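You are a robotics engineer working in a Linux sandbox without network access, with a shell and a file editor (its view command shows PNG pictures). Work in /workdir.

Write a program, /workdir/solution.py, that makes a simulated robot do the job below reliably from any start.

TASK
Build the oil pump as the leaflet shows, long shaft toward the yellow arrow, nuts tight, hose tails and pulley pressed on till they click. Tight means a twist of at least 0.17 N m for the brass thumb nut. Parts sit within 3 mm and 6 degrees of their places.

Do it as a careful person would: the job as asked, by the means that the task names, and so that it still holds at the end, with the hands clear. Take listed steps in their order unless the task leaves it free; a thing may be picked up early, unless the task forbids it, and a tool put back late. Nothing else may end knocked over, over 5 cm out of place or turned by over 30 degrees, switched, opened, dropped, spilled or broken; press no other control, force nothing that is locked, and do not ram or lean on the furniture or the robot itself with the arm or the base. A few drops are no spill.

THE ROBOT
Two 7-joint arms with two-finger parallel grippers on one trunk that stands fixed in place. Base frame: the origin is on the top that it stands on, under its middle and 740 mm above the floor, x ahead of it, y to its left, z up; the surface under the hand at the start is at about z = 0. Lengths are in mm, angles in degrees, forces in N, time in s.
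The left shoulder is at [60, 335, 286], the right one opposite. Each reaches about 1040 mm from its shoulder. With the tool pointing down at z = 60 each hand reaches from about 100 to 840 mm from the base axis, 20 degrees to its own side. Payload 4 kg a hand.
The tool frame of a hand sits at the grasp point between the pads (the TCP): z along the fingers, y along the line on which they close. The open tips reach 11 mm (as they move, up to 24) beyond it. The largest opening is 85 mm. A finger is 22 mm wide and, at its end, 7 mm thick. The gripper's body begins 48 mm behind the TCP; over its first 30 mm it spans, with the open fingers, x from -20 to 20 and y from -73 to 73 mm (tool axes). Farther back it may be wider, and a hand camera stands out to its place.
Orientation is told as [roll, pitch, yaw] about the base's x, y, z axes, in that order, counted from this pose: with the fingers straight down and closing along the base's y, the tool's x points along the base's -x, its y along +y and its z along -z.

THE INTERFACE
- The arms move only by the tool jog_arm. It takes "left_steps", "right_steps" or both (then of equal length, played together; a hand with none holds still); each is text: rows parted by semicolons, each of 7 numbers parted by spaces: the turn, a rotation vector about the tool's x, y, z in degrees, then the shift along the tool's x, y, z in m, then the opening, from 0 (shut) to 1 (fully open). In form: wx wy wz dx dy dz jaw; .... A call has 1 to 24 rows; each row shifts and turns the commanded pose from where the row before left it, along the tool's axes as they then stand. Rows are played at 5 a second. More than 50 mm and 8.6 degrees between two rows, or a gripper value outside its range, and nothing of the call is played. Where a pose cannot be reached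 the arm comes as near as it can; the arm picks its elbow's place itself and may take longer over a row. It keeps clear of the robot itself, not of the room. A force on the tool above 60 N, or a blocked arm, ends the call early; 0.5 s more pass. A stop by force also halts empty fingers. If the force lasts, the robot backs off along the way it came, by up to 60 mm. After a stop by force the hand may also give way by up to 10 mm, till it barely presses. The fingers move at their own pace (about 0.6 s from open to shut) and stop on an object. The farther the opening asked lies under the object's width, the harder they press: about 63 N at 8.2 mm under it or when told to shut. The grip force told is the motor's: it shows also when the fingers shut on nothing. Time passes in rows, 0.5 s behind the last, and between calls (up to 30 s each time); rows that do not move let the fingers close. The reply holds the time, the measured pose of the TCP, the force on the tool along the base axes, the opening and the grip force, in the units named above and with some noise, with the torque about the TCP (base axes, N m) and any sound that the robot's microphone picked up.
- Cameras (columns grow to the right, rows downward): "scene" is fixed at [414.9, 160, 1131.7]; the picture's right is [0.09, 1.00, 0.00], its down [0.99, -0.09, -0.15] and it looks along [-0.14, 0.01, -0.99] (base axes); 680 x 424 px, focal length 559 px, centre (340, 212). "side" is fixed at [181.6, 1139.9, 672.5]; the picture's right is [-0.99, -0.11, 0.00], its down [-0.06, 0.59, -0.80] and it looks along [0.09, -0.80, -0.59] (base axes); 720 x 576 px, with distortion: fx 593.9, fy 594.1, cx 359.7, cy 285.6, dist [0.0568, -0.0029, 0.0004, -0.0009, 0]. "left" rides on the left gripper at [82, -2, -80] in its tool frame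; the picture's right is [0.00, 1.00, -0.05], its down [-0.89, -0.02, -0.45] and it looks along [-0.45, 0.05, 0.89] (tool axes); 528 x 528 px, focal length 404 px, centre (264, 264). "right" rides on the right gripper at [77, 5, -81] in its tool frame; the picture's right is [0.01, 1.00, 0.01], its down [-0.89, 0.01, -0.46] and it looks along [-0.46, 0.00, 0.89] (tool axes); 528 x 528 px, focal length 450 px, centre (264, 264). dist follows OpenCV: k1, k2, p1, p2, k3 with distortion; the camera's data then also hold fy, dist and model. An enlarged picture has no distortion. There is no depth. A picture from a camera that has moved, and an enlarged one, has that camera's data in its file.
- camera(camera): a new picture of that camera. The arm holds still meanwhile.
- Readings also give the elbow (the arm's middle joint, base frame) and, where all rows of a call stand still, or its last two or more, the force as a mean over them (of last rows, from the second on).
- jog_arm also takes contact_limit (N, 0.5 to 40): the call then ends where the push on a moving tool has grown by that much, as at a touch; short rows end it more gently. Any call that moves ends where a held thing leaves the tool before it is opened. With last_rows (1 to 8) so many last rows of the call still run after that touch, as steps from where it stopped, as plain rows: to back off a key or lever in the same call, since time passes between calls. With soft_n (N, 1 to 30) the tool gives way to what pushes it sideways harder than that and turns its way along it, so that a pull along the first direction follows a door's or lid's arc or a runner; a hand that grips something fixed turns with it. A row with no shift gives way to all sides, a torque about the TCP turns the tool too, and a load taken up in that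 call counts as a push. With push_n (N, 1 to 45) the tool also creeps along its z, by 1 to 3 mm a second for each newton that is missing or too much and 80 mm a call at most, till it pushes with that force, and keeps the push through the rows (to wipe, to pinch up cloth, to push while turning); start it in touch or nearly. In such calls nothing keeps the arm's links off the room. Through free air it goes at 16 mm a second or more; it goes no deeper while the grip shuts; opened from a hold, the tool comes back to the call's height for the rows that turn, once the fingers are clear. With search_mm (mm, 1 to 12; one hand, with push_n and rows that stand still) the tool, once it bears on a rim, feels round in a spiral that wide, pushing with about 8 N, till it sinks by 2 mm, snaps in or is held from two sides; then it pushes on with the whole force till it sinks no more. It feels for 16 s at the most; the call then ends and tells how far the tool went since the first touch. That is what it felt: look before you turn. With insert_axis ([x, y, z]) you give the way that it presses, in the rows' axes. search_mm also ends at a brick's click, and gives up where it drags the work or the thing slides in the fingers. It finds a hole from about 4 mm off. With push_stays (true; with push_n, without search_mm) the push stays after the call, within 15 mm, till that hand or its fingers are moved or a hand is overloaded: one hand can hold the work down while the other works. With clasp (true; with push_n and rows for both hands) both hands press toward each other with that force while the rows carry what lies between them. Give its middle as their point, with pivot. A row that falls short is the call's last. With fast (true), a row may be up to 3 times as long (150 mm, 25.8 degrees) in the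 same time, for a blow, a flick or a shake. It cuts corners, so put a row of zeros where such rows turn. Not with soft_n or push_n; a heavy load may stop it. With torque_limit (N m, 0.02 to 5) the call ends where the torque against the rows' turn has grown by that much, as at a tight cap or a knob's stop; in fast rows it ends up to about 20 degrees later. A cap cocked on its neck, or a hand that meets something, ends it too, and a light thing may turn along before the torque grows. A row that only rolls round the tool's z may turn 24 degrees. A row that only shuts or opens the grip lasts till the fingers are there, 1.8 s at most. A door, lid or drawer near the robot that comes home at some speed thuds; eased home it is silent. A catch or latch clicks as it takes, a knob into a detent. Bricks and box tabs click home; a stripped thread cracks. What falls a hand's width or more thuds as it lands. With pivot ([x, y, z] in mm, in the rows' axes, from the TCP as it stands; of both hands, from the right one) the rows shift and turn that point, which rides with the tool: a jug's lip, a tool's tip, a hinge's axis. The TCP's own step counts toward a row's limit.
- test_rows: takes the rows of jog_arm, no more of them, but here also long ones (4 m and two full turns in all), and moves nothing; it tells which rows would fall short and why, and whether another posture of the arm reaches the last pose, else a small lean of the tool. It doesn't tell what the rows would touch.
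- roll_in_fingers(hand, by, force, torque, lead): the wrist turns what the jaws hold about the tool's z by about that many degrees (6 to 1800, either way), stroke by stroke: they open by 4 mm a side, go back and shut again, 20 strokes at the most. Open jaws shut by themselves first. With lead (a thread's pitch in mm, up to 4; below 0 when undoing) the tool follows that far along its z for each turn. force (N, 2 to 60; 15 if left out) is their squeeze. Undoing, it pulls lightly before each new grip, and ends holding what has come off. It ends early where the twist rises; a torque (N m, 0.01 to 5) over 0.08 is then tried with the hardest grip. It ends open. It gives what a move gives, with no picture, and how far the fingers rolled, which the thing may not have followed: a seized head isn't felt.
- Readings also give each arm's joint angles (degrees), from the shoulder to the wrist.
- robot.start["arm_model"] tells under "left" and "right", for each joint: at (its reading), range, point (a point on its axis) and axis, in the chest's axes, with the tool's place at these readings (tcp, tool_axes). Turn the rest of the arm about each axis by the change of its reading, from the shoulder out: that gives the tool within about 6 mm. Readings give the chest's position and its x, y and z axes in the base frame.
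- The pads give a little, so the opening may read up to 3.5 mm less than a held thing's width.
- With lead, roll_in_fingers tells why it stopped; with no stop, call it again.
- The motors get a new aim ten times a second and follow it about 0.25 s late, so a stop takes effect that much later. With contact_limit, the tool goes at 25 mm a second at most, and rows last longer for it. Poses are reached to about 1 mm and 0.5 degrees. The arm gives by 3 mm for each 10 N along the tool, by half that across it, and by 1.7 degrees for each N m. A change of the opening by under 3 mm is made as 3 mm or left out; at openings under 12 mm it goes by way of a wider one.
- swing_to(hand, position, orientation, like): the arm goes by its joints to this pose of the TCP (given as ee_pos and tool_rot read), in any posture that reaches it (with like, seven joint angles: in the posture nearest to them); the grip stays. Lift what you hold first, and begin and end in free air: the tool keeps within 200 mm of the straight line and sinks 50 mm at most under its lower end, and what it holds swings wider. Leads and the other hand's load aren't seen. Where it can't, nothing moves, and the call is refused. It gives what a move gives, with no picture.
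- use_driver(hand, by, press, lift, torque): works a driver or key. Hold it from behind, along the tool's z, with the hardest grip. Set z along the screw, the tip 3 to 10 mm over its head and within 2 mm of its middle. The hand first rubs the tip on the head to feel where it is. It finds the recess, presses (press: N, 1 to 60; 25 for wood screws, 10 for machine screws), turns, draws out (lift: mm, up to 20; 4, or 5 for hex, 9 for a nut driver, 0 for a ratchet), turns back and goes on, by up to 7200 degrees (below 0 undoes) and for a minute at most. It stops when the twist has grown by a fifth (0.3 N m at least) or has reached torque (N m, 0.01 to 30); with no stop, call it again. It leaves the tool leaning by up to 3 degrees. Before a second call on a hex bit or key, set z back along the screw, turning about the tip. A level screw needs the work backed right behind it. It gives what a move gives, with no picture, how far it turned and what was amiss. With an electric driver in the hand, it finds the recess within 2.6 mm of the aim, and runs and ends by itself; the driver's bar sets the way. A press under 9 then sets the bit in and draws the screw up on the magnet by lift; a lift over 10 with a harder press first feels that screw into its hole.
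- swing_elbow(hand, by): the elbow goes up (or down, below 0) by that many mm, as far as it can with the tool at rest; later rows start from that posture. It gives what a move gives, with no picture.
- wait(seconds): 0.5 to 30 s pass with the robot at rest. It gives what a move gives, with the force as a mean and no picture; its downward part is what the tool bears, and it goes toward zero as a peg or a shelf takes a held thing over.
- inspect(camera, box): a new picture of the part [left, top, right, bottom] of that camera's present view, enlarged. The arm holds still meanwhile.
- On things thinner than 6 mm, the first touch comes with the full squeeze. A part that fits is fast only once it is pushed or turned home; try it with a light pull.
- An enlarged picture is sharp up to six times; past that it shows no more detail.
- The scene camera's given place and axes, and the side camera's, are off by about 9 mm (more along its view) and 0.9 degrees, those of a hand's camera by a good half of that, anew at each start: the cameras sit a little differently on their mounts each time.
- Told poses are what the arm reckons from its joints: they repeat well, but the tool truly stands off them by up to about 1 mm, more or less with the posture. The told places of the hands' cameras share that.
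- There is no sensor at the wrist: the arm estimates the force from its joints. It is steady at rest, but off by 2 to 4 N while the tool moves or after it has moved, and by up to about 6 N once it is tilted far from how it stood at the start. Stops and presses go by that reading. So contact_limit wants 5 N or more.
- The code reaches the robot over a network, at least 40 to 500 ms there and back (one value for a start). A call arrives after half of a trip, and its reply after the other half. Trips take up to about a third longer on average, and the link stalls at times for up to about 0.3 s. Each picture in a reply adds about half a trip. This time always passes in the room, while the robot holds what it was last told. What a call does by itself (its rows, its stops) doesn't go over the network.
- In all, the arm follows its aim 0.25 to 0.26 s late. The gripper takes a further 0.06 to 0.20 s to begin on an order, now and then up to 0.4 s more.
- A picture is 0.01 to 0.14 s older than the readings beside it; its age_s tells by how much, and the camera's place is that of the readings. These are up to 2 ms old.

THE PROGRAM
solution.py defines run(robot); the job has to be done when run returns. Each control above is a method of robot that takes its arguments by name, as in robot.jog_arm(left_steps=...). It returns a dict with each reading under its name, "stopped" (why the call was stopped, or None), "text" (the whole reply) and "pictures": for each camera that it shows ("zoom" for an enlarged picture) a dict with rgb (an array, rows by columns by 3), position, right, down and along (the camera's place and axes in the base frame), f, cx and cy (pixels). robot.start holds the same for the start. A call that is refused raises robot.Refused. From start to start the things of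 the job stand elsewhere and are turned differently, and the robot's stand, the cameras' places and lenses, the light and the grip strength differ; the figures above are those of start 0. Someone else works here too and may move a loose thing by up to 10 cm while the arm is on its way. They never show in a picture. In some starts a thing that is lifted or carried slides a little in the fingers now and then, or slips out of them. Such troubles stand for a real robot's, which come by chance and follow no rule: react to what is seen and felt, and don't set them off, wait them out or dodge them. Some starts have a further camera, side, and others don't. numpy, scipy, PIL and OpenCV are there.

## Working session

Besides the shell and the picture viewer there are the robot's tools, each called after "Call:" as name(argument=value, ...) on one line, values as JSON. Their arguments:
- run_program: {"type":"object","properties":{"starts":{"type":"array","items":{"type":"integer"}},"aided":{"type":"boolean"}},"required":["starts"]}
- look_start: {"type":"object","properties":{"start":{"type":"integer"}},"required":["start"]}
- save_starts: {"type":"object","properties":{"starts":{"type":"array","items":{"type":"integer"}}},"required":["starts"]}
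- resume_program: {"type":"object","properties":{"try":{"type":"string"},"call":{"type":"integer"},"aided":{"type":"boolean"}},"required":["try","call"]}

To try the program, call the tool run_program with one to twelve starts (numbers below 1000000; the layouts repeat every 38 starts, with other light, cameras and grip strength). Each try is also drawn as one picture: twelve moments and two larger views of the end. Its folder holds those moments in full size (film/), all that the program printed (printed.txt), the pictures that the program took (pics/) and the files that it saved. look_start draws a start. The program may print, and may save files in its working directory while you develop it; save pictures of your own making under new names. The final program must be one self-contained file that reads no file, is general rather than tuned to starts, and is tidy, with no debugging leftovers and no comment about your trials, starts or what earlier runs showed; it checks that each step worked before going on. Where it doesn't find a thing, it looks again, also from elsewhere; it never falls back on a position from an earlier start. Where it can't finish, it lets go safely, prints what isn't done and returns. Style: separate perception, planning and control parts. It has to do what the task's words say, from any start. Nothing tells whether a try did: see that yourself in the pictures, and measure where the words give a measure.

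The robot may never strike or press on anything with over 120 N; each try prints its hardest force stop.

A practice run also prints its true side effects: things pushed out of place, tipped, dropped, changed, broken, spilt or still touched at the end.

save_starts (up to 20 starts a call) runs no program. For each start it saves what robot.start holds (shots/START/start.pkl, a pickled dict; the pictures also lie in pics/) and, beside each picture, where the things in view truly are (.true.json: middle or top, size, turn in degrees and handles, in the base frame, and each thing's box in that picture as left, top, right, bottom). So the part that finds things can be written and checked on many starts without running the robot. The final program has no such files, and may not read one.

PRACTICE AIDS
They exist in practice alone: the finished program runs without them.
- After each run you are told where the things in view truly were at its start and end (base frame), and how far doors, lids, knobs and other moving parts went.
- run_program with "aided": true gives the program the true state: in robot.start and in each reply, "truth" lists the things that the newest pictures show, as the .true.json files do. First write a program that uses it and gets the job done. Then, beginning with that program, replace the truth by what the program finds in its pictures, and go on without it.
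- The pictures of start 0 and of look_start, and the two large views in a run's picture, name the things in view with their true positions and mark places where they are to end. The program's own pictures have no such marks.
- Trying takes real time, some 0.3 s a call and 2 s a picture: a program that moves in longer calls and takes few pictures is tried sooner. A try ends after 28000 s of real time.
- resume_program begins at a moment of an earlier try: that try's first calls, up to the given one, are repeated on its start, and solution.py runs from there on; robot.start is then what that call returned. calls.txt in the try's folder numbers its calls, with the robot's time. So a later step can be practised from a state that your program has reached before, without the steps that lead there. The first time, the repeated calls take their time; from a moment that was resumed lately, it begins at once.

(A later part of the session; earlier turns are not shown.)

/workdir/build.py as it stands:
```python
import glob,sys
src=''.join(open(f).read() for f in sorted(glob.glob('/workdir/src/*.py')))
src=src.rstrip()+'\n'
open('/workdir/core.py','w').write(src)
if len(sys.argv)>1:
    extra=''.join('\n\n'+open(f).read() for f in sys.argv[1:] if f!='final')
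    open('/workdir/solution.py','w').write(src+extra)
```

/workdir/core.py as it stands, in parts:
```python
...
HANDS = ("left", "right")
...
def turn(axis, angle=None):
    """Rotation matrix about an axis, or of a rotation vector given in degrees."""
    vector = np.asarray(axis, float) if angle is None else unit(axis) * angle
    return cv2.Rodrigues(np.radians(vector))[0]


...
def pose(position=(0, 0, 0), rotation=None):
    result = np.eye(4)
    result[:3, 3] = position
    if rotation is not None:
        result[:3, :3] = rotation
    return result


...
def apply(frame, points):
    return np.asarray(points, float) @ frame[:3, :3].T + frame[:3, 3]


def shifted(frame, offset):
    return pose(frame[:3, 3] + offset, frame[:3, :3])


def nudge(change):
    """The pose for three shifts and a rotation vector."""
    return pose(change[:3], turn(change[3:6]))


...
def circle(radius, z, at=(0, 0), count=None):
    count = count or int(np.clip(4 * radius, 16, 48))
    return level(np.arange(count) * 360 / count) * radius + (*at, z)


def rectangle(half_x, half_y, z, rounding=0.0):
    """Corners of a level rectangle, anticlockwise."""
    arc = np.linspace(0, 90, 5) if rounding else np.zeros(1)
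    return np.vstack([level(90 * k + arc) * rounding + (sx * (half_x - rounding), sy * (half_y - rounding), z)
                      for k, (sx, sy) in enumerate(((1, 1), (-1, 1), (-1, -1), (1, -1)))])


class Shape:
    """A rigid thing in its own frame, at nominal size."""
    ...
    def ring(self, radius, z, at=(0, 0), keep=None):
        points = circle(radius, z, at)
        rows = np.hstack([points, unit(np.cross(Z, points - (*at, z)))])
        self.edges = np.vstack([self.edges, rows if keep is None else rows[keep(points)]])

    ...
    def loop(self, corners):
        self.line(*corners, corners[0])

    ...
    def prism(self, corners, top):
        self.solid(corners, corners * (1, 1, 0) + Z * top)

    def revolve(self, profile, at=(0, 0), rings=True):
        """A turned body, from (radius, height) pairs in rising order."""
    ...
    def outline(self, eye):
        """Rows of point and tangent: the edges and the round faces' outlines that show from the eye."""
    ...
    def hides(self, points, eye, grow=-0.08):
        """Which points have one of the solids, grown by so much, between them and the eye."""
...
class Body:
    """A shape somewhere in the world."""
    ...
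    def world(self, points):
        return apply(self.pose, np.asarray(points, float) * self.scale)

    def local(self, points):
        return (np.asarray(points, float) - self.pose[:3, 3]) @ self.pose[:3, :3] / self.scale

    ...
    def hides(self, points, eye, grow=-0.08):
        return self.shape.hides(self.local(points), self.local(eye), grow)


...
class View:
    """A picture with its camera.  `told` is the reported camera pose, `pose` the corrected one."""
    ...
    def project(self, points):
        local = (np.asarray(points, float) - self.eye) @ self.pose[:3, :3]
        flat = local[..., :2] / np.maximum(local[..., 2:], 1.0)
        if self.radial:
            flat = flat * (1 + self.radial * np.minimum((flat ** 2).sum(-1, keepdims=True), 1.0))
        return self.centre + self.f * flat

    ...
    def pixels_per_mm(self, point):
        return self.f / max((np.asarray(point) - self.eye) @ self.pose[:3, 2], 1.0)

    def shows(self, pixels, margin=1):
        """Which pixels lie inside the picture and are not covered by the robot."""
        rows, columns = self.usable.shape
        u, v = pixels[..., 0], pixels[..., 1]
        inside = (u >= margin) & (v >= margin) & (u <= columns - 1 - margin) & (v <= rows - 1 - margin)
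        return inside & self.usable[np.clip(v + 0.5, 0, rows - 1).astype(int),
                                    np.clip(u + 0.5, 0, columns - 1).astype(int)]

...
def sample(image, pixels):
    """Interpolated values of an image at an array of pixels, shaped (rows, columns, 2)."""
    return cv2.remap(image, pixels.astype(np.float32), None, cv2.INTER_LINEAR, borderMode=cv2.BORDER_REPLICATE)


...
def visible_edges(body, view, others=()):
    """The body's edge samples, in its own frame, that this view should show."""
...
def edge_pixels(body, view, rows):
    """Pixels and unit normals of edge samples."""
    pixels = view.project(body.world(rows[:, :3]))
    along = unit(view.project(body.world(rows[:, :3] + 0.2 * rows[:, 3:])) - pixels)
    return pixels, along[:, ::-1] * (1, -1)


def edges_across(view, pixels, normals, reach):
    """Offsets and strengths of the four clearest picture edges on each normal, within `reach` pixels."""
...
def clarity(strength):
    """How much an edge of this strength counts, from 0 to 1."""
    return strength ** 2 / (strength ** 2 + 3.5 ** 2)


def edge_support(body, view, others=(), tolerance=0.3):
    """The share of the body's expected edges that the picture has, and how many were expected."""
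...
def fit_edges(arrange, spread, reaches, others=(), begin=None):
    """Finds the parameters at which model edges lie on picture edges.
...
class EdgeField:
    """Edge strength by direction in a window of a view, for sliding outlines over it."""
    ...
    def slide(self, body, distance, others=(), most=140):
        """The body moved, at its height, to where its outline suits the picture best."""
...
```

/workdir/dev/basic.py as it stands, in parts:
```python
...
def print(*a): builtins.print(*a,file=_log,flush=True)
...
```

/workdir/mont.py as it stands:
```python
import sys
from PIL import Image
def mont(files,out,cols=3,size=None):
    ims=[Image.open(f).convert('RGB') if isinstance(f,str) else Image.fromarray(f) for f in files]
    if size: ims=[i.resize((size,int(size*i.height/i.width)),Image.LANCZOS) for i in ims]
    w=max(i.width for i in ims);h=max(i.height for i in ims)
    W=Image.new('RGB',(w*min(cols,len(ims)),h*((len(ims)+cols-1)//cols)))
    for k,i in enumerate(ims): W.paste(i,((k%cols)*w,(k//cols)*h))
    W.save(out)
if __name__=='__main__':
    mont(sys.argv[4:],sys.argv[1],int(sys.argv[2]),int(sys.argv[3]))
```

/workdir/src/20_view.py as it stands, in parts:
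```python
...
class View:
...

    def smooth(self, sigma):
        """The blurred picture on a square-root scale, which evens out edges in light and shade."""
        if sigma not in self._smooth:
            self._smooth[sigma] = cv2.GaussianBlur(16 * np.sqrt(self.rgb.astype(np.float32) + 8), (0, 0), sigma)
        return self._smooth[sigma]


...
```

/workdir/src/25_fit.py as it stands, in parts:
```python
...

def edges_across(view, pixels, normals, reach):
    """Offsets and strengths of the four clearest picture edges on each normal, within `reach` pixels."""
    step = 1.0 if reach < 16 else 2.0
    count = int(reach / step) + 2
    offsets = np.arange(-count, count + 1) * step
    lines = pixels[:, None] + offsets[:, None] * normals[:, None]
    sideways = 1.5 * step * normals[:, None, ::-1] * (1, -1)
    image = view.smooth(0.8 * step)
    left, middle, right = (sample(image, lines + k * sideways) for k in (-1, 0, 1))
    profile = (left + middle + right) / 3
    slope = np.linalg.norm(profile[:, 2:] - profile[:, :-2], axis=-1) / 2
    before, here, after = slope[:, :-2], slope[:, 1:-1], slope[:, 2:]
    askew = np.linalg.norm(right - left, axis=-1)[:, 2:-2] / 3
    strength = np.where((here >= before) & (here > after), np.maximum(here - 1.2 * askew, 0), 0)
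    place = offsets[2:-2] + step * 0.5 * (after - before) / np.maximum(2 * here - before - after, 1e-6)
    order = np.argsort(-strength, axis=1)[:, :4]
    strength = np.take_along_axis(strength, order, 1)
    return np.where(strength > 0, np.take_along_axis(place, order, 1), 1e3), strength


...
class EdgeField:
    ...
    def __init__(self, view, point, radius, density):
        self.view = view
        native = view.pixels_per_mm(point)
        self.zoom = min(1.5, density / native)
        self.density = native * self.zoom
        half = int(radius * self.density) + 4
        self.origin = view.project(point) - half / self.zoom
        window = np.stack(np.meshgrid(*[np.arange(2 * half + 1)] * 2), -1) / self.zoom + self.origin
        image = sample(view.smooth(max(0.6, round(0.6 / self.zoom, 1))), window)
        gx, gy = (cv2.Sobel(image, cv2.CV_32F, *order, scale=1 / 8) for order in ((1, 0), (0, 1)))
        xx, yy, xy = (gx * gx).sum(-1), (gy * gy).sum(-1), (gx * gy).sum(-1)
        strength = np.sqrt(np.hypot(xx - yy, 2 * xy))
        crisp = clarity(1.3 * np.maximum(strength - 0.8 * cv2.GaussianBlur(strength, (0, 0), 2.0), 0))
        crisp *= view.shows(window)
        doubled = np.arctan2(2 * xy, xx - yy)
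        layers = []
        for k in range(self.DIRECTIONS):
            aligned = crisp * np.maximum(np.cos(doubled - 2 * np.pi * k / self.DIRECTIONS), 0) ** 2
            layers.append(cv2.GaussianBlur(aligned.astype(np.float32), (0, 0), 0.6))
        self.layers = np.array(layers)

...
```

View /workdir/v/a.png

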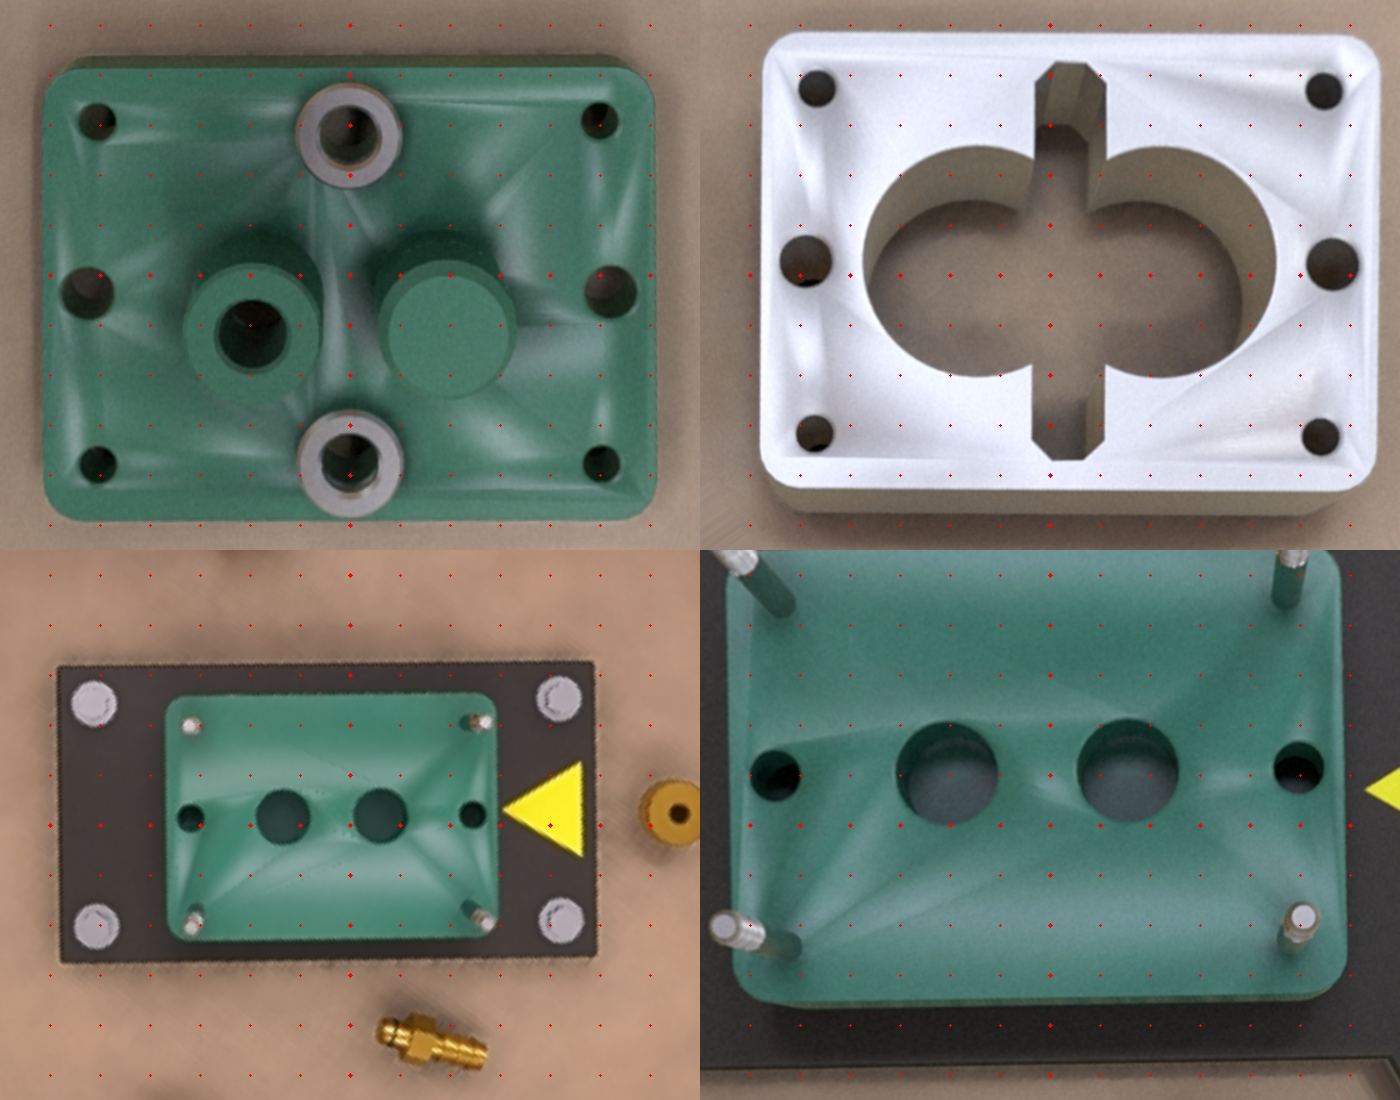

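```bash
cd /workdir; cat > src/15_parts.py <<'E'
# The pump's frame: origin in the middle of the base's top face, x toward the yellow arrow.
# A loose part's frame: origin in the middle of its underside, z up as it sits in the pump.
SHAFTS = ((18, 0), (-18, 0))
DOWELS = ((52, 0), (-52, 0))
STUDS = ((50, 34), (-50, -34), (50, -34), (-50, 34))
PORTS = ((0, 33), (0, -33))
BASE_HEIGHT, PLATE_HEIGHT, STUD_TOP = 34.0, 6.0, 46.0
TEETH = 10


def base_shape():
    shape, plate = Shape(4.0), PLATE_HEIGHT - BASE_HEIGHT
    shape.prism(rectangle(107, 60, -BASE_HEIGHT), plate)
    shape.loop(rectangle(107, 60, plate))
    shape.loop([(70, 0, plate), (101, -19, plate), (101, 19, plate)])
    shape.prism(rectangle(61, 45, plate, 8), 0)
    shape.loop(rectangle(61, 45, 0, 8))
    for at in SHAFTS:
        shape.ring(10.2, 0, at)
    for at in DOWELS:
        shape.ring(5.1, 0, at)
    for at in STUDS:
        shape.revolve([(3, 0), (3, STUD_TOP - 1)], at, rings=False)
        shape.ring(2, STUD_TOP, at)
        shape.revolve([(9, plate), (9, plate + 1.5)], np.sign(at) * (93, 44))
    return shape


SHAPES={"base":base_shape()}


E
python3 build.py; cat > dev/tools.py <<'E'
import pickle,glob,sys,time
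sys.path.insert(0,'/workdir')
from mont import mont
from core import *
import copy
np.set_printoptions(suppress=True,linewidth=200)
def moved(v,p):
    w=copy.copy(v); w.pose=p; return w
def draw(v,bodies,others=(),im=None,col=(255,0,0),up=1):
    im=cv2.resize(v.rgb,None,fx=up,fy=up,interpolation=cv2.INTER_CUBIC) if im is None else im
    for b in bodies:
        rows=visible_edges(b,v,[o for o in others if o is not b])
        for u in (v.project(b.world(rows[:,:3]))+.5)*up-.5: cv2.circle(im,(int(round(u[0]*16)),int(round(u[1]*16))),14,col,-1,cv2.LINE_AA,4)
    return im
E
cat > dev/m1.py <<'E'
from tools import *
out={}
for run in ['006_start3','006_start24','006_start34','007_start0']:
  D,p=pickle.load(open(f'/workdir/runs/{run}/data.pkl','rb'))
  for h in HANDS:
    t=time.time()
    V=[View(d[1]) for d in D[h] if d[0]=='cal']
    B=[]
    for v in V:
        F=EdgeField(v,p[:3,3],170,.6)
        b=max([F.slide(Body('base',p@pose((0,0,0),turn(Z,w)),s),30) for w in range(-12,13,2) for s in (.92,.945,.97,1,1.03)],key=lambda b:b.score)
        arr=lambda x:[(b.at(b.pose@nudge(x)),v)]
        x=fit_edges(arr,[3,3,10,1,1,2],[3,2,1.2,.8]); b=arr(x)[0][0]; B.append(b)
    # corr from point correspondences
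    pts=np.array([[60,45,0],[-60,45,0],[60,-45,0],[-60,-45,0]],float)
    from scipy.optimize import least_squares
    def arr(x):
        b=Body('base',p@pose(x[:3],turn(Z,x[3])),.96+x[4]); return [(b,moved(v,v.told@nudge(x[5:11]))) for v in V]
    sp=np.array([30,30,15,10,.04,4,4,4,.5,.5,.5])
    r=least_squares(lambda x:np.r_[np.concatenate([(w.project(b.world(pts))-v.project(b0.world(pts))).ravel() for (b,w),v,b0 in zip(arr(x),V,B)]),x/sp*.3],np.zeros(11),x_scale=sp)
    def arr2(x):
        return [(b,moved(w,shifted(w.pose,x[11+3*i:14+3*i]))) for i,(b,w) in enumerate(arr(x))]
    x=fit_edges(arr2,np.r_[sp,[.3]*12],[1.5,1,.7,.5],begin=np.r_[r.x,[0]*12])
    print(run,h,'rms',np.sqrt((r.fun**2).mean()).round(2),x[:11].round(3),x[11:].round(2),[round(edge_support(*a)[0],2) for a in arr2(x)],round(time.time()-t,1))
    out[run,h]=arr2(x),nudge(x[5:11])
pickle.dump(out,open('/workdir/dev/cal.pkl','wb'))
mont([draw(v,[b]) for k in [('007_start0','left'),('006_start24','right')] for b,v in out[k][0][1:]],'/workdir/v/a.png',3)
E
cd dev; python3 m1.py
```

```text
006_start3 left rms 1.06 [ 2.975 14.119 -5.64  -7.222 -0.008 -0.108  3.968  4.85   1.004 -0.051 -0.053] [-0.19 -0.04 -0.34  0.27 -0.07  0.19 -0.16  0.1   0.13  0.08  0.01  0.02] [0.46, 0.34, 0.48, 0.43] 0.9
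006_start3 right rms 1.18 [ 2.405 14.451 -4.032 -6.917  0.032 -1.374 -2.225  1.988  0.114  0.064  0.114] [ 0.13 -0.   -0.07 -0.08  0.08  0.07 -0.    0.03  0.06 -0.04 -0.11 -0.06] [0.46, 0.49, 0.46, 0.47] 0.7
006_start24 left rms 0.92 [17.226 -3.278 -5.61  -4.816 -0.057 -2.072  0.405  5.523  1.16   0.528  0.233] [-0.3   0.19  0.09  0.43 -0.06  0.07 -0.26  0.06 -0.19  0.13 -0.2   0.03] [0.41, 0.41, 0.42, 0.42] 0.8
006_start24 right rms 1.06 [17.886 -3.005 -5.99  -5.204 -0.029  1.992 -5.211  6.274 -0.003 -0.484  0.129] [ 0.17 -0.17 -0.22  0.04  0.29  0.21 -0.14 -0.04 -0.   -0.07 -0.08  0.02] [0.41, 0.42, 0.42, 0.42] 0.7
006_start34 left rms 1.16 [ 4.587 -5.165 -6.697  4.723 -0.004  2.895  2.812  8.261  1.     0.395  0.284] [ 0.1  -0.02 -0.26 -0.04 -0.02  0.16 -0.05 -0.05  0.05 -0.01  0.09  0.05] [0.35, 0.39, 0.44, 0.41] 0.7
006_start34 right rms 1.24 [ 4.673 -6.161 -5.713  4.724 -0.002 -1.46  -1.301  2.568  1.035  0.483 -0.154] [ 0.16 -0.1   0.08 -0.03  0.11 -0.01 -0.07  0.01 -0.32 -0.07 -0.02  0.25] [0.35, 0.44, 0.4, 0.47] 0.7
007_start0 left rms 1.54 [ 3.424  6.174  2.226 -6.573 -0.027 -0.467  0.116  1.746  1.015  0.225 -0.245] [ 0.04 -0.1   0.03 -0.02  0.    0.05  0.15  0.05 -0.01 -0.17  0.04 -0.07] [0.29, 0.39, 0.43, 0.52] 0.8
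007_start0 right rms 1.02 [ 3.8    6.288  2.948 -7.804  0.003  2.747 -4.358  8.681 -0.169 -0.078  0.313] [ 0.09  0.12 -0.19 -0.06  0.11  0.1  -0.11 -0.1   0.19  0.09 -0.13 -0.1 ] [0.52, 0.56, 0.5, 0.57] 0.8
```

View /workdir/v/a.png

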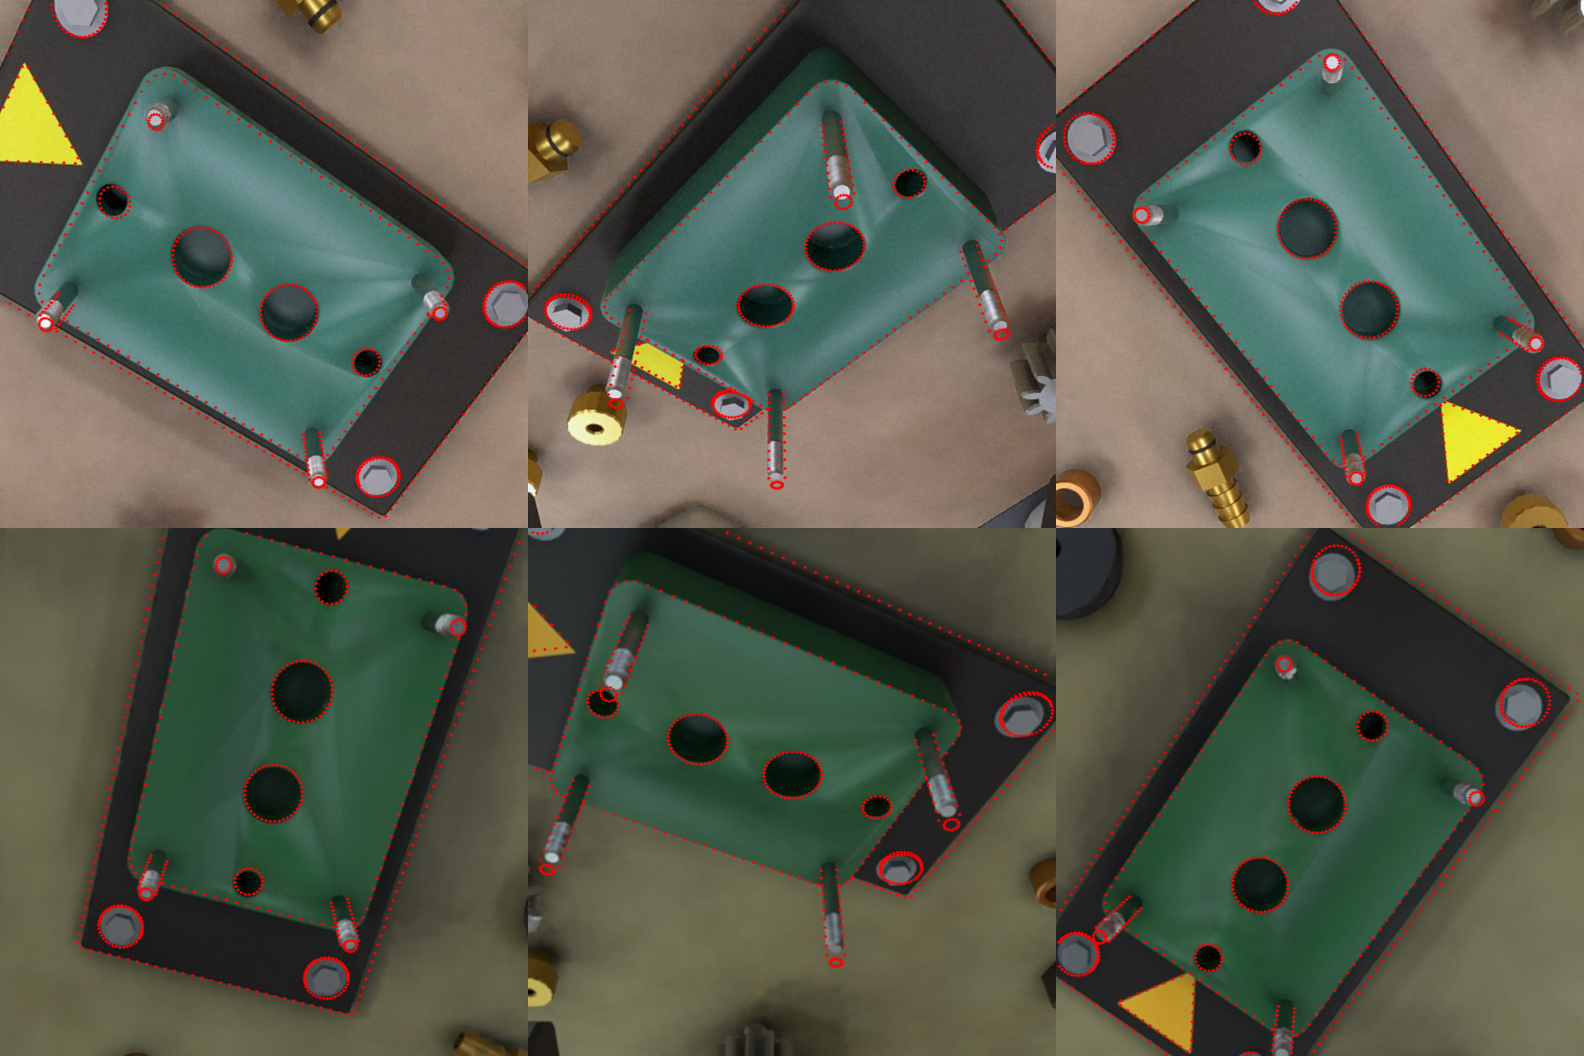

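```bash
cd /workdir; cat >> dev/tools.py <<'E'
def all_rows(shape,eye):
    h=shape.hides; shape.hides=lambda p,e,g=0:np.zeros(len(p),bool)
    r=shape.outline(eye); shape.hides=h
    return r
def fit_dims(build,dims,pairs,pose_spread,reaches,sig=1.5,shared=None,quiet=False):
    """dims: dict; pairs: [(body,view)], each with own camera nudge (about the body)"""
    names=list(dims); d=np.array([dims[n] for n in names],float); d0=d.copy(); pairs=list(pairs); nd=len(d)
    acc=np.zeros((len(pairs),6)); ps=np.array(pose_spread,float)
    for reach in reaches:
        sh=build(**dict(zip(names,d))); shs=[build(**dict(zip(names,d+1e-4*e))) for e in np.eye(nd)]
        Js=[];O=[];M=[]
        for i,(b,v) in enumerate(pairs):
            b=Body(b.kind,b.pose,b.scale,0,sh); pairs[i]=(b,v)
            eye=b.local(v.eye); rows=all_rows(sh,eye); ok=~sh.hides(rows[:,:3],eye)&v.shows(v.project(b.world(rows[:,:3])),3)
            px,n=edge_pixels(b,v,rows[ok]); span=max(2,reach*v.pixels_per_mm(b.middle))
            o,s=edges_across(v,px,n,span); J=np.zeros((len(px),nd+6*len(pairs)))
            for k in range(nd):
                r2=all_rows(shs[k],eye)
                if len(r2)==len(rows): J[:,k]=((v.project(b.world(r2[ok,:3]))-px)*n).sum(1)/1e-4*sig
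            for k in range(6): J[:,nd+6*i+k]=((v.project(b.at(b.pose@nudge(np.eye(6)[k]*1e-3)).world(rows[ok,:3]))-px)*n).sum(1)/1e-3*ps[k]
            Js.append(J/span);O.append(o/span);M.append(clarity(s)*np.sqrt(s/(s[:,:1]+1e-6)))
        J=np.vstack(Js);O=np.vstack(O);M=np.vstack(M);ch=np.zeros(J.shape[1])
        for w in (.7,.55,.45,.35,.3,.25):
            W=M/(1+((O-(J@ch)[:,None])/w)**2)**2;p=W.argmax(1)[:,None];W=np.take_along_axis(W,p,1)[:,0]/(2*w)**2;T=np.take_along_axis(O,p,1)[:,0]
            ch=np.linalg.solve(J.T*W@J+np.eye(len(ch)),J.T@(W*T)-np.r_[(d-d0)/sig,(acc/ps).ravel()])
        d=d+ch[:nd]*sig; c=ch[nd:].reshape(-1,6)*ps; acc+=c
        sh=build(**dict(zip(names,d)))
        pairs=[(Body(b.kind,b.pose@nudge(x),b.scale,0,sh),v) for (b,v),x in zip(pairs,c)]
    if not quiet: print({n:round(float(x),2) for n,x in zip(names,d)},np.round([edge_support(b,v)[0] for b,v in pairs],2))
    return dict(zip(names,d)),pairs
E
cat > dev/m2.py <<'E'
from tools import *
C=pickle.load(open('cal.pkl','rb'))
def build(px,py,pz,a0,a1,ay,az,hx,hy,rr,sx,sr,dr,tx,ty,tz,tr,tr2,bx,by,br,bz):
    s=Shape(4.0)
    s.prism(rectangle(px,py,pz-5),pz); s.loop(rectangle(px,py,pz)); s.loop([(a0,0,pz+abs(az)),(a1,-ay,pz+abs(az)),(a1,ay,pz+abs(az))])
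    s.prism(rectangle(hx,hy,pz,rr),0); s.loop(rectangle(hx,hy,0,rr))
    for k in (1,-1):
        s.ring(sr,0,(k*sx,0)); s.ring(dr,0,(k*52,0))
        for j in (1,-1):
            s.revolve([(tr,0),(tr,tz-1)],(k*tx,j*ty),rings=False); s.ring(tr2,tz,(k*tx,j*ty)); s.ring(br,pz+bz,(k*bx,j*by))
    return s
d=dict(px=107,py=60,pz=-31,a0=70,a1=101,ay=19,az=.3,hx=61,hy=45,rr=8,sx=18,sr=10.2,dr=5.1,tx=50,ty=34,tz=44,tr=3,tr2=2,bx=93,by=44,br=9.1,bz=1.5)
ims=[]
for k in C:
    dd,pairs=fit_dims(build,d,C[k][0],[3,3,10,2,2,2],[3,3,2,2,1.5,1,.7,.5,.5])
    if k in [('007_start0','left'),('006_start24','right')]: ims+=[draw(pairs[2][1],[pairs[2][0]])]
mont(ims,'/workdir/v/a.png',3)
E
cd dev; python3 m2.py
```

```text
{'px': 105.11, 'py': 58.02, 'pz': -27.25, 'a0': 67.92, 'a1': 98.8, 'ay': 18.55, 'az': 1.71, 'hx': 61.08, 'hy': 45.14, 'rr': 7.92, 'sx': 18.01, 'sr': 10.16, 'dr': 5.05, 'tx': 50.02, 'ty': 34.01, 'tz': 41.01, 'tr': 3.0, 'tr2': 1.99, 'bx': 90.16, 'by': 43.08, 'br': 8.55, 'bz': 2.84} [0.92 0.95 0.83 0.95]
{'px': 104.97, 'py': 57.91, 'pz': -27.07, 'a0': 68.7, 'a1': 99.43, 'ay': 19.12, 'az': 0.41, 'hx': 61.17, 'hy': 45.15, 'rr': 7.93, 'sx': 18.0, 'sr': 10.08, 'dr': 4.96, 'tx': 50.05, 'ty': 34.02, 'tz': 41.01, 'tr': 3.01, 'tr2': 2.04, 'bx': 90.14, 'by': 43.05, 'br': 8.64, 'bz': 2.78} [0.86 0.91 0.75 0.91]
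{'px': 105.09, 'py': 57.95, 'pz': -27.38, 'a0': 68.07, 'a1': 100.6, 'ay': 19.65, 'az': 1.48, 'hx': 61.14, 'hy': 45.16, 'rr': 7.95, 'sx': 18.02, 'sr': 10.09, 'dr': 5.0, 'tx': 50.04, 'ty': 34.01, 'tz': 40.87, 'tr': 3.02, 'tr2': 2.01, 'bx': 90.11, 'by': 43.06, 'br': 8.57, 'bz': 3.14} [0.87 0.91 0.84 0.94]
{'px': 105.05, 'py': 57.94, 'pz': -27.43, 'a0': 69.71, 'a1': 99.9, 'ay': 19.18, 'az': 0.06, 'hx': 61.2, 'hy': 45.21, 'rr': 7.96, 'sx': 18.0, 'sr': 10.01, 'dr': 4.89, 'tx': 50.05, 'ty': 34.04, 'tz': 41.0, 'tr': 3.02, 'tr2': 2.08, 'bx': 90.15, 'by': 43.06, 'br': 8.67, 'bz': 3.08} [0.83 0.88 0.8  0.89]
{'px': 105.06, 'py': 57.93, 'pz': -27.19, 'a0': 67.58, 'a1': 99.51, 'ay': 18.96, 'az': 1.4, 'hx': 61.22, 'hy': 45.26, 'rr': 8.01, 'sx': 18.01, 'sr': 10.07, 'dr': 4.96, 'tx': 50.02, 'ty': 34.03, 'tz': 41.08, 'tr': 3.07, 'tr2': 2.04, 'bx': 90.19, 'by': 43.09, 'br': 8.64, 'bz': 2.79} [0.89 0.87 0.8  0.92]
{'px': 104.96, 'py': 57.88, 'pz': -26.81, 'a0': 67.82, 'a1': 99.26, 'ay': 18.78, 'az': 1.25, 'hx': 61.12, 'hy': 45.16, 'rr': 7.87, 'sx': 18.0, 'sr': 10.15, 'dr': 5.06, 'tx': 50.03, 'ty': 34.02, 'tz': 41.04, 'tr': 3.03, 'tr2': 2.02, 'bx': 90.17, 'by': 43.09, 'br': 8.56, 'bz': 2.49} [0.93 0.92 0.83 0.92]
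{'px': 105.1, 'py': 58.0, 'pz': -27.28, 'a0': 67.77, 'a1': 98.8, 'ay': 18.61, 'az': 1.89, 'hx': 61.1, 'hy': 45.1, 'rr': 7.79, 'sx': 18.01, 'sr': 10.2, 'dr': 5.03, 'tx': 50.06, 'ty': 34.04, 'tz': 40.87, 'tr': 2.97, 'tr2': 2.0, 'bx': 90.19, 'by': 43.08, 'br': 8.6, 'bz': 2.85} [0.92 0.95 0.82 0.95]
{'px': 105.23, 'py': 58.08, 'pz': -27.45, 'a0': 68.09, 'a1': 98.96, 'ay': 18.57, 'az': 1.51, 'hx': 61.06, 'hy': 45.04, 'rr': 7.75, 'sx': 18.0, 'sr': 10.24, 'dr': 5.12, 'tx': 50.04, 'ty': 34.02, 'tz': 40.96, 'tr': 3.0, 'tr2': 2.0, 'bx': 90.21, 'by': 43.1, 'br': 8.53, 'bz': 2.89} [0.95 0.95 0.93 0.97]
```

```bash
cd /workdir; python3 - <<'E'
s=open('src/20_view.py').read()
s=s.replace('''        """The blurred picture on a square-root scale, which evens out edges in light and shade."""
''','')
s=s.replace("cv2.GaussianBlur(16 * np.sqrt(self.rgb.astype(np.float32) + 8), (0, 0), sigma)","cv2.GaussianBlur(self.rgb.astype(np.float32), (0, 0), sigma)")
open('src/20_view.py','w').write(s)
s=open('src/25_fit.py').read()
s=s.replace("np.maximum(here - 1.2 * askew, 0), 0)\n","np.maximum(here - 1.2 * askew, 0), 0)\n    strength *= shade_gain(profile[:, 2:-2])\n")
s=s.replace("def edges_across(",'''def shade_gain(colours):
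    """A factor that evens out the strength of edges in light and in shade."""
    return 8 / np.sqrt(colours.mean(-1) + 8)


def edges_across(''')
s=s.replace("strength = np.sqrt(np.hypot(xx - yy, 2 * xy))","strength = np.sqrt(np.hypot(xx - yy, 2 * xy)) * shade_gain(image)")
open('src/25_fit.py','w').write(s)
E
python3 build.py; cd dev; sed -i 's/^d=dict.*/d=dict(px=105,py=58,pz=-27,a0=68,a1=99,ay=18.6,az=1.4,hx=61,hy=45,rr=8,sx=18,sr=10.2,dr=5.1,tx=50,ty=34,tz=41,tr=3,tr2=2,bx=90,by=43,br=8.5,bz=2.5)/' m2.py; python3 m2.py | cut -c1-330 | sed "s/'//g"
```

```text
{px: 105.0, py: 57.95, pz: -27.01, a0: 67.51, a1: 98.52, ay: 18.41, az: 1.99, hx: 61.05, hy: 45.13, rr: 7.92, sx: 18.0, sr: 10.15, dr: 5.04, tx: 50.01, ty: 34.01, tz: 40.85, tr: 3.01, tr2: 1.99, bx: 90.05, by: 43.03, br: 8.54, bz: 2.83} [0.9  0.93 0.8  0.93]
{px: 105.0, py: 57.92, pz: -26.97, a0: 67.4, a1: 98.74, ay: 18.55, az: 2.0, hx: 61.2, hy: 45.17, rr: 7.93, sx: 18.01, sr: 10.09, dr: 4.98, tx: 50.1, ty: 34.05, tz: 40.9, tr: 3.02, tr2: 2.05, bx: 90.17, by: 43.08, br: 8.64, bz: 2.68} [0.83 0.88 0.75 0.89]
{px: 105.0, py: 57.89, pz: -27.0, a0: 67.49, a1: 98.96, ay: 18.67, az: 1.89, hx: 61.16, hy: 45.18, rr: 7.98, sx: 18.02, sr: 10.1, dr: 5.01, tx: 50.07, ty: 34.04, tz: 40.79, tr: 3.02, tr2: 2.02, bx: 90.13, by: 43.07, br: 8.57, bz: 2.8} [0.83 0.88 0.8  0.91]
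{px: 105.0, py: 57.9, pz: -27.16, a0: 67.26, a1: 98.7, ay: 18.74, az: 2.36, hx: 61.22, hy: 45.23, rr: 7.98, sx: 18.0, sr: 10.01, dr: 4.89, tx: 50.08, ty: 34.06, tz: 40.89, tr: 3.03, tr2: 2.09, bx: 90.14, by: 43.07, br: 8.67, bz: 2.92} [0.78 0.84 0.78 0.87]
{px: 105.0, py: 57.89, pz: -27.03, a0: 67.41, a1: 98.85, ay: 18.65, az: 1.79, hx: 61.2, hy: 45.25, rr: 8.02, sx: 18.01, sr: 10.07, dr: 4.96, tx: 50.03, ty: 34.04, tz: 40.97, tr: 3.07, tr2: 2.05, bx: 90.12, by: 43.06, br: 8.63, bz: 2.79} [0.86 0.85 0.78 0.89]
{px: 105.0, py: 57.88, pz: -26.77, a0: 67.53, a1: 98.62, ay: 18.46, az: 1.82, hx: 61.12, hy: 45.17, rr: 7.88, sx: 18.0, sr: 10.15, dr: 5.06, tx: 50.05, ty: 34.03, tz: 40.96, tr: 3.03, tr2: 2.02, bx: 90.14, by: 43.07, br: 8.55, bz: 2.57} [0.9  0.9  0.8  0.89]
{px: 105.0, py: 57.94, pz: -27.07, a0: 67.47, a1: 98.64, ay: 18.46, az: 1.95, hx: 61.07, hy: 45.09, rr: 7.8, sx: 18.0, sr: 10.2, dr: 5.02, tx: 50.05, ty: 34.04, tz: 40.76, tr: 2.97, tr2: 2.01, bx: 90.12, by: 43.05, br: 8.59, bz: 2.76} [0.89 0.92 0.79 0.92]
{px: 105.0, py: 57.96, pz: -27.09, a0: 67.6, a1: 98.58, ay: 18.35, az: 1.84, hx: 61.01, hy: 45.01, rr: 7.76, sx: 17.98, sr: 10.23, dr: 5.11, tx: 50.03, ty: 34.01, tz: 40.75, tr: 3.0, tr2: 1.99, bx: 90.06, by: 43.03, br: 8.52, bz: 2.77} [0.92 0.93 0.91 0.94]
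```

```bash
cd /workdir; python3 - <<'E'
s=open('src/20_view.py').read()
s=s.replace('''    def smooth(self, sigma):
''','''    def smooth(self, sigma):
        """The blurred picture on a square-root scale, which evens out edges in light and shade."""
''')
s=s.replace("cv2.GaussianBlur(self.rgb.astype(np.float32), (0, 0), sigma)","cv2.GaussianBlur(16 * np.sqrt(self.rgb.astype(np.float32) + 8), (0, 0), sigma)")
open('src/20_view.py','w').write(s)
s=open('src/25_fit.py').read()
s=s.replace("    strength *= shade_gain(profile[:, 2:-2])\n","")
s=s.replace('''def shade_gain(colours):
    """A factor that evens out the strength of edges in light and in shade."""
    return 8 / np.sqrt(colours.mean(-1) + 8)


''','')
s=s.replace(" * shade_gain(image)","")
open('src/25_fit.py','w').write(s)
s=open('src/15_parts.py').read()
s=s.replace("34.0, 6.0, 46.0","35.0, 8.0, 41.0").replace("107, 60","105, 58").replace("[(70, 0, plate), (101, -19, plate), (101, 19, plate)]","np.array([(67.6, 0, 0), (98.7, -18.5, 0), (98.7, 18.5, 0)]) + Z * (plate + 1.8)").replace("shape.ring(10.2","shape.ring(10.15").replace("shape.ring(5.1","shape.ring(5.05")
s=s.replace("shape.revolve([(9, plate), (9, plate + 1.5)], np.sign(at) * (93, 44))","bolt = np.sign(at) * (90, 43)\n        shape.ring(8.55, plate + 2.8, bolt)\n        shape.prism(circle(8.5, plate, bolt, 12), plate + 2.8)\n        shape.prism(circle(6, plate, bolt, 12), plate + 7)").replace("rectangle(61, 45, 0, 8)","rectangle(61.1, 45.1, 0, 8)")
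open('src/15_parts.py','w').write(s)
E
python3 build.py; cd dev; sed -i 's/\[\.3\]\*12/[.15]*12/; s/4,4,4,.5,.5,.5\]/5,5,5,.5,.5,.5]/' m1.py; python3 m1.py
```

```text
006_start3 left rms 0.17 [ 2.593 14.349 -5.068 -6.597  0.02  -0.968  2.43  -1.612  0.417  0.231 -0.576] [ 0.06 -0.   -0.01  0.03  0.11 -0.01 -0.15 -0.   -0.01  0.06 -0.1   0.03] [0.92, 0.95, 0.85, 0.95] 0.7
006_start3 right rms 0.16 [ 2.214 14.314 -4.737 -6.601  0.022 -2.347 -2.319  4.53   0.258  0.324 -0.118] [ 0.09 -0.04 -0.05 -0.02  0.06  0.02 -0.01  0.02 -0.02 -0.05 -0.04  0.05] [0.88, 0.9, 0.79, 0.91] 0.8
006_start24 left rms 0.12 [17.453 -3.278 -5.356 -4.971 -0.007  0.486 -0.339 -3.368  0.548  0.029  0.065] [-0.05 -0.02  0.05  0.05  0.08 -0.01  0.02 -0.1   0.06 -0.01  0.04 -0.09] [0.88, 0.9, 0.85, 0.93] 0.7
006_start24 right rms 0.21 [18.555 -3.05  -5.979 -4.918 -0.004 -0.39  -4.29   0.219  0.156 -0.006 -0.04 ] [ 0.07 -0.01 -0.03 -0.01  0.01  0.02  0.01  0.08  0.03 -0.06 -0.08 -0.02] [0.82, 0.84, 0.82, 0.86] 0.7
006_start34 left rms 0.17 [ 4.492 -5.351 -6.252  4.6    0.034  4.281  0.202  1.339  0.255  0.134  0.35 ] [ 0.02 -0.1  -0.01 -0.09  0.04 -0.    0.03  0.03  0.05  0.05  0.03 -0.03] [0.88, 0.86, 0.81, 0.9] 0.7
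006_start34 right rms 0.14 [ 4.496 -6.266 -5.077  4.534  0.034 -1.222 -3.254 -3.701  0.325  0.382  0.014] [-0.   -0.   -0.07 -0.02  0.04  0.01 -0.01 -0.06  0.05  0.03  0.02  0.01] [0.92, 0.91, 0.82, 0.91] 0.7
007_start0 left rms 0.21 [ 3.446  6.421  1.492 -6.819 -0.009  0.68  -2.38   2.131  0.528 -0.039 -0.215] [-0.01  0.08 -0.11 -0.   -0.    0.   -0.11 -0.03  0.    0.12 -0.05  0.1 ] [0.92, 0.94, 0.84, 0.94] 0.7
007_start0 right rms 0.19 [ 3.673  6.267  1.59  -6.917 -0.006  0.444 -3.29  12.651  0.322  0.602 -0.422] [-0.04  0.03  0.   -0.01  0.03  0.07 -0.02 -0.09 -0.04  0.06  0.02 -0.03] [0.92, 0.95, 0.92, 0.95] 0.8
```

```bash
cd /workdir; sed -i 's/35.0, 8.0, 41.0/33.0, 6.0, 41.0/' src/15_parts.py; python3 build.py; cd dev; cat > m3.py <<'E'
from tools import *
C=pickle.load(open('cal.pkl','rb'))
D,p=pickle.load(open('/workdir/runs/007_start0/data.pkl','rb'))
def G(n): return [View(d[1],C['007_start0',h][1]) for h in D for d in D[h] if d[0]==n]
def rect(v,T,hx,hy,k,step):
    U,V=np.meshgrid(np.arange(-hx,hx,1/k),np.arange(hy,-hy,-1/k))
    P=apply(T,np.stack([U,V,0*U],-1)*.9525)
    im=sample(v.rgb,v.project(P))
    for a in range(-hx//step*step+step,hx,step):
        for b in range(-hy//step*step+step,hy,step): cv2.circle(im,(int((a+hx)*k),int((hy-b)*k)),2 if a%10==0 and b%10==0 else 0,(0,0,255),-1)
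    return im
if __name__=='__main__':
    Rt=turn(Z,176)@turn(Y,6)
    mont([rect(G('sg')[1],pose([460,197,31.2],turn(Z,170)),24,24,14,1),rect(G('tail')[1],pose([361,-103,8],Rt@turn(X,-25)),24,24,14,1)],'/workdir/v/a.png',2)
E
python3 m3.py
```

```text
(no output)
```

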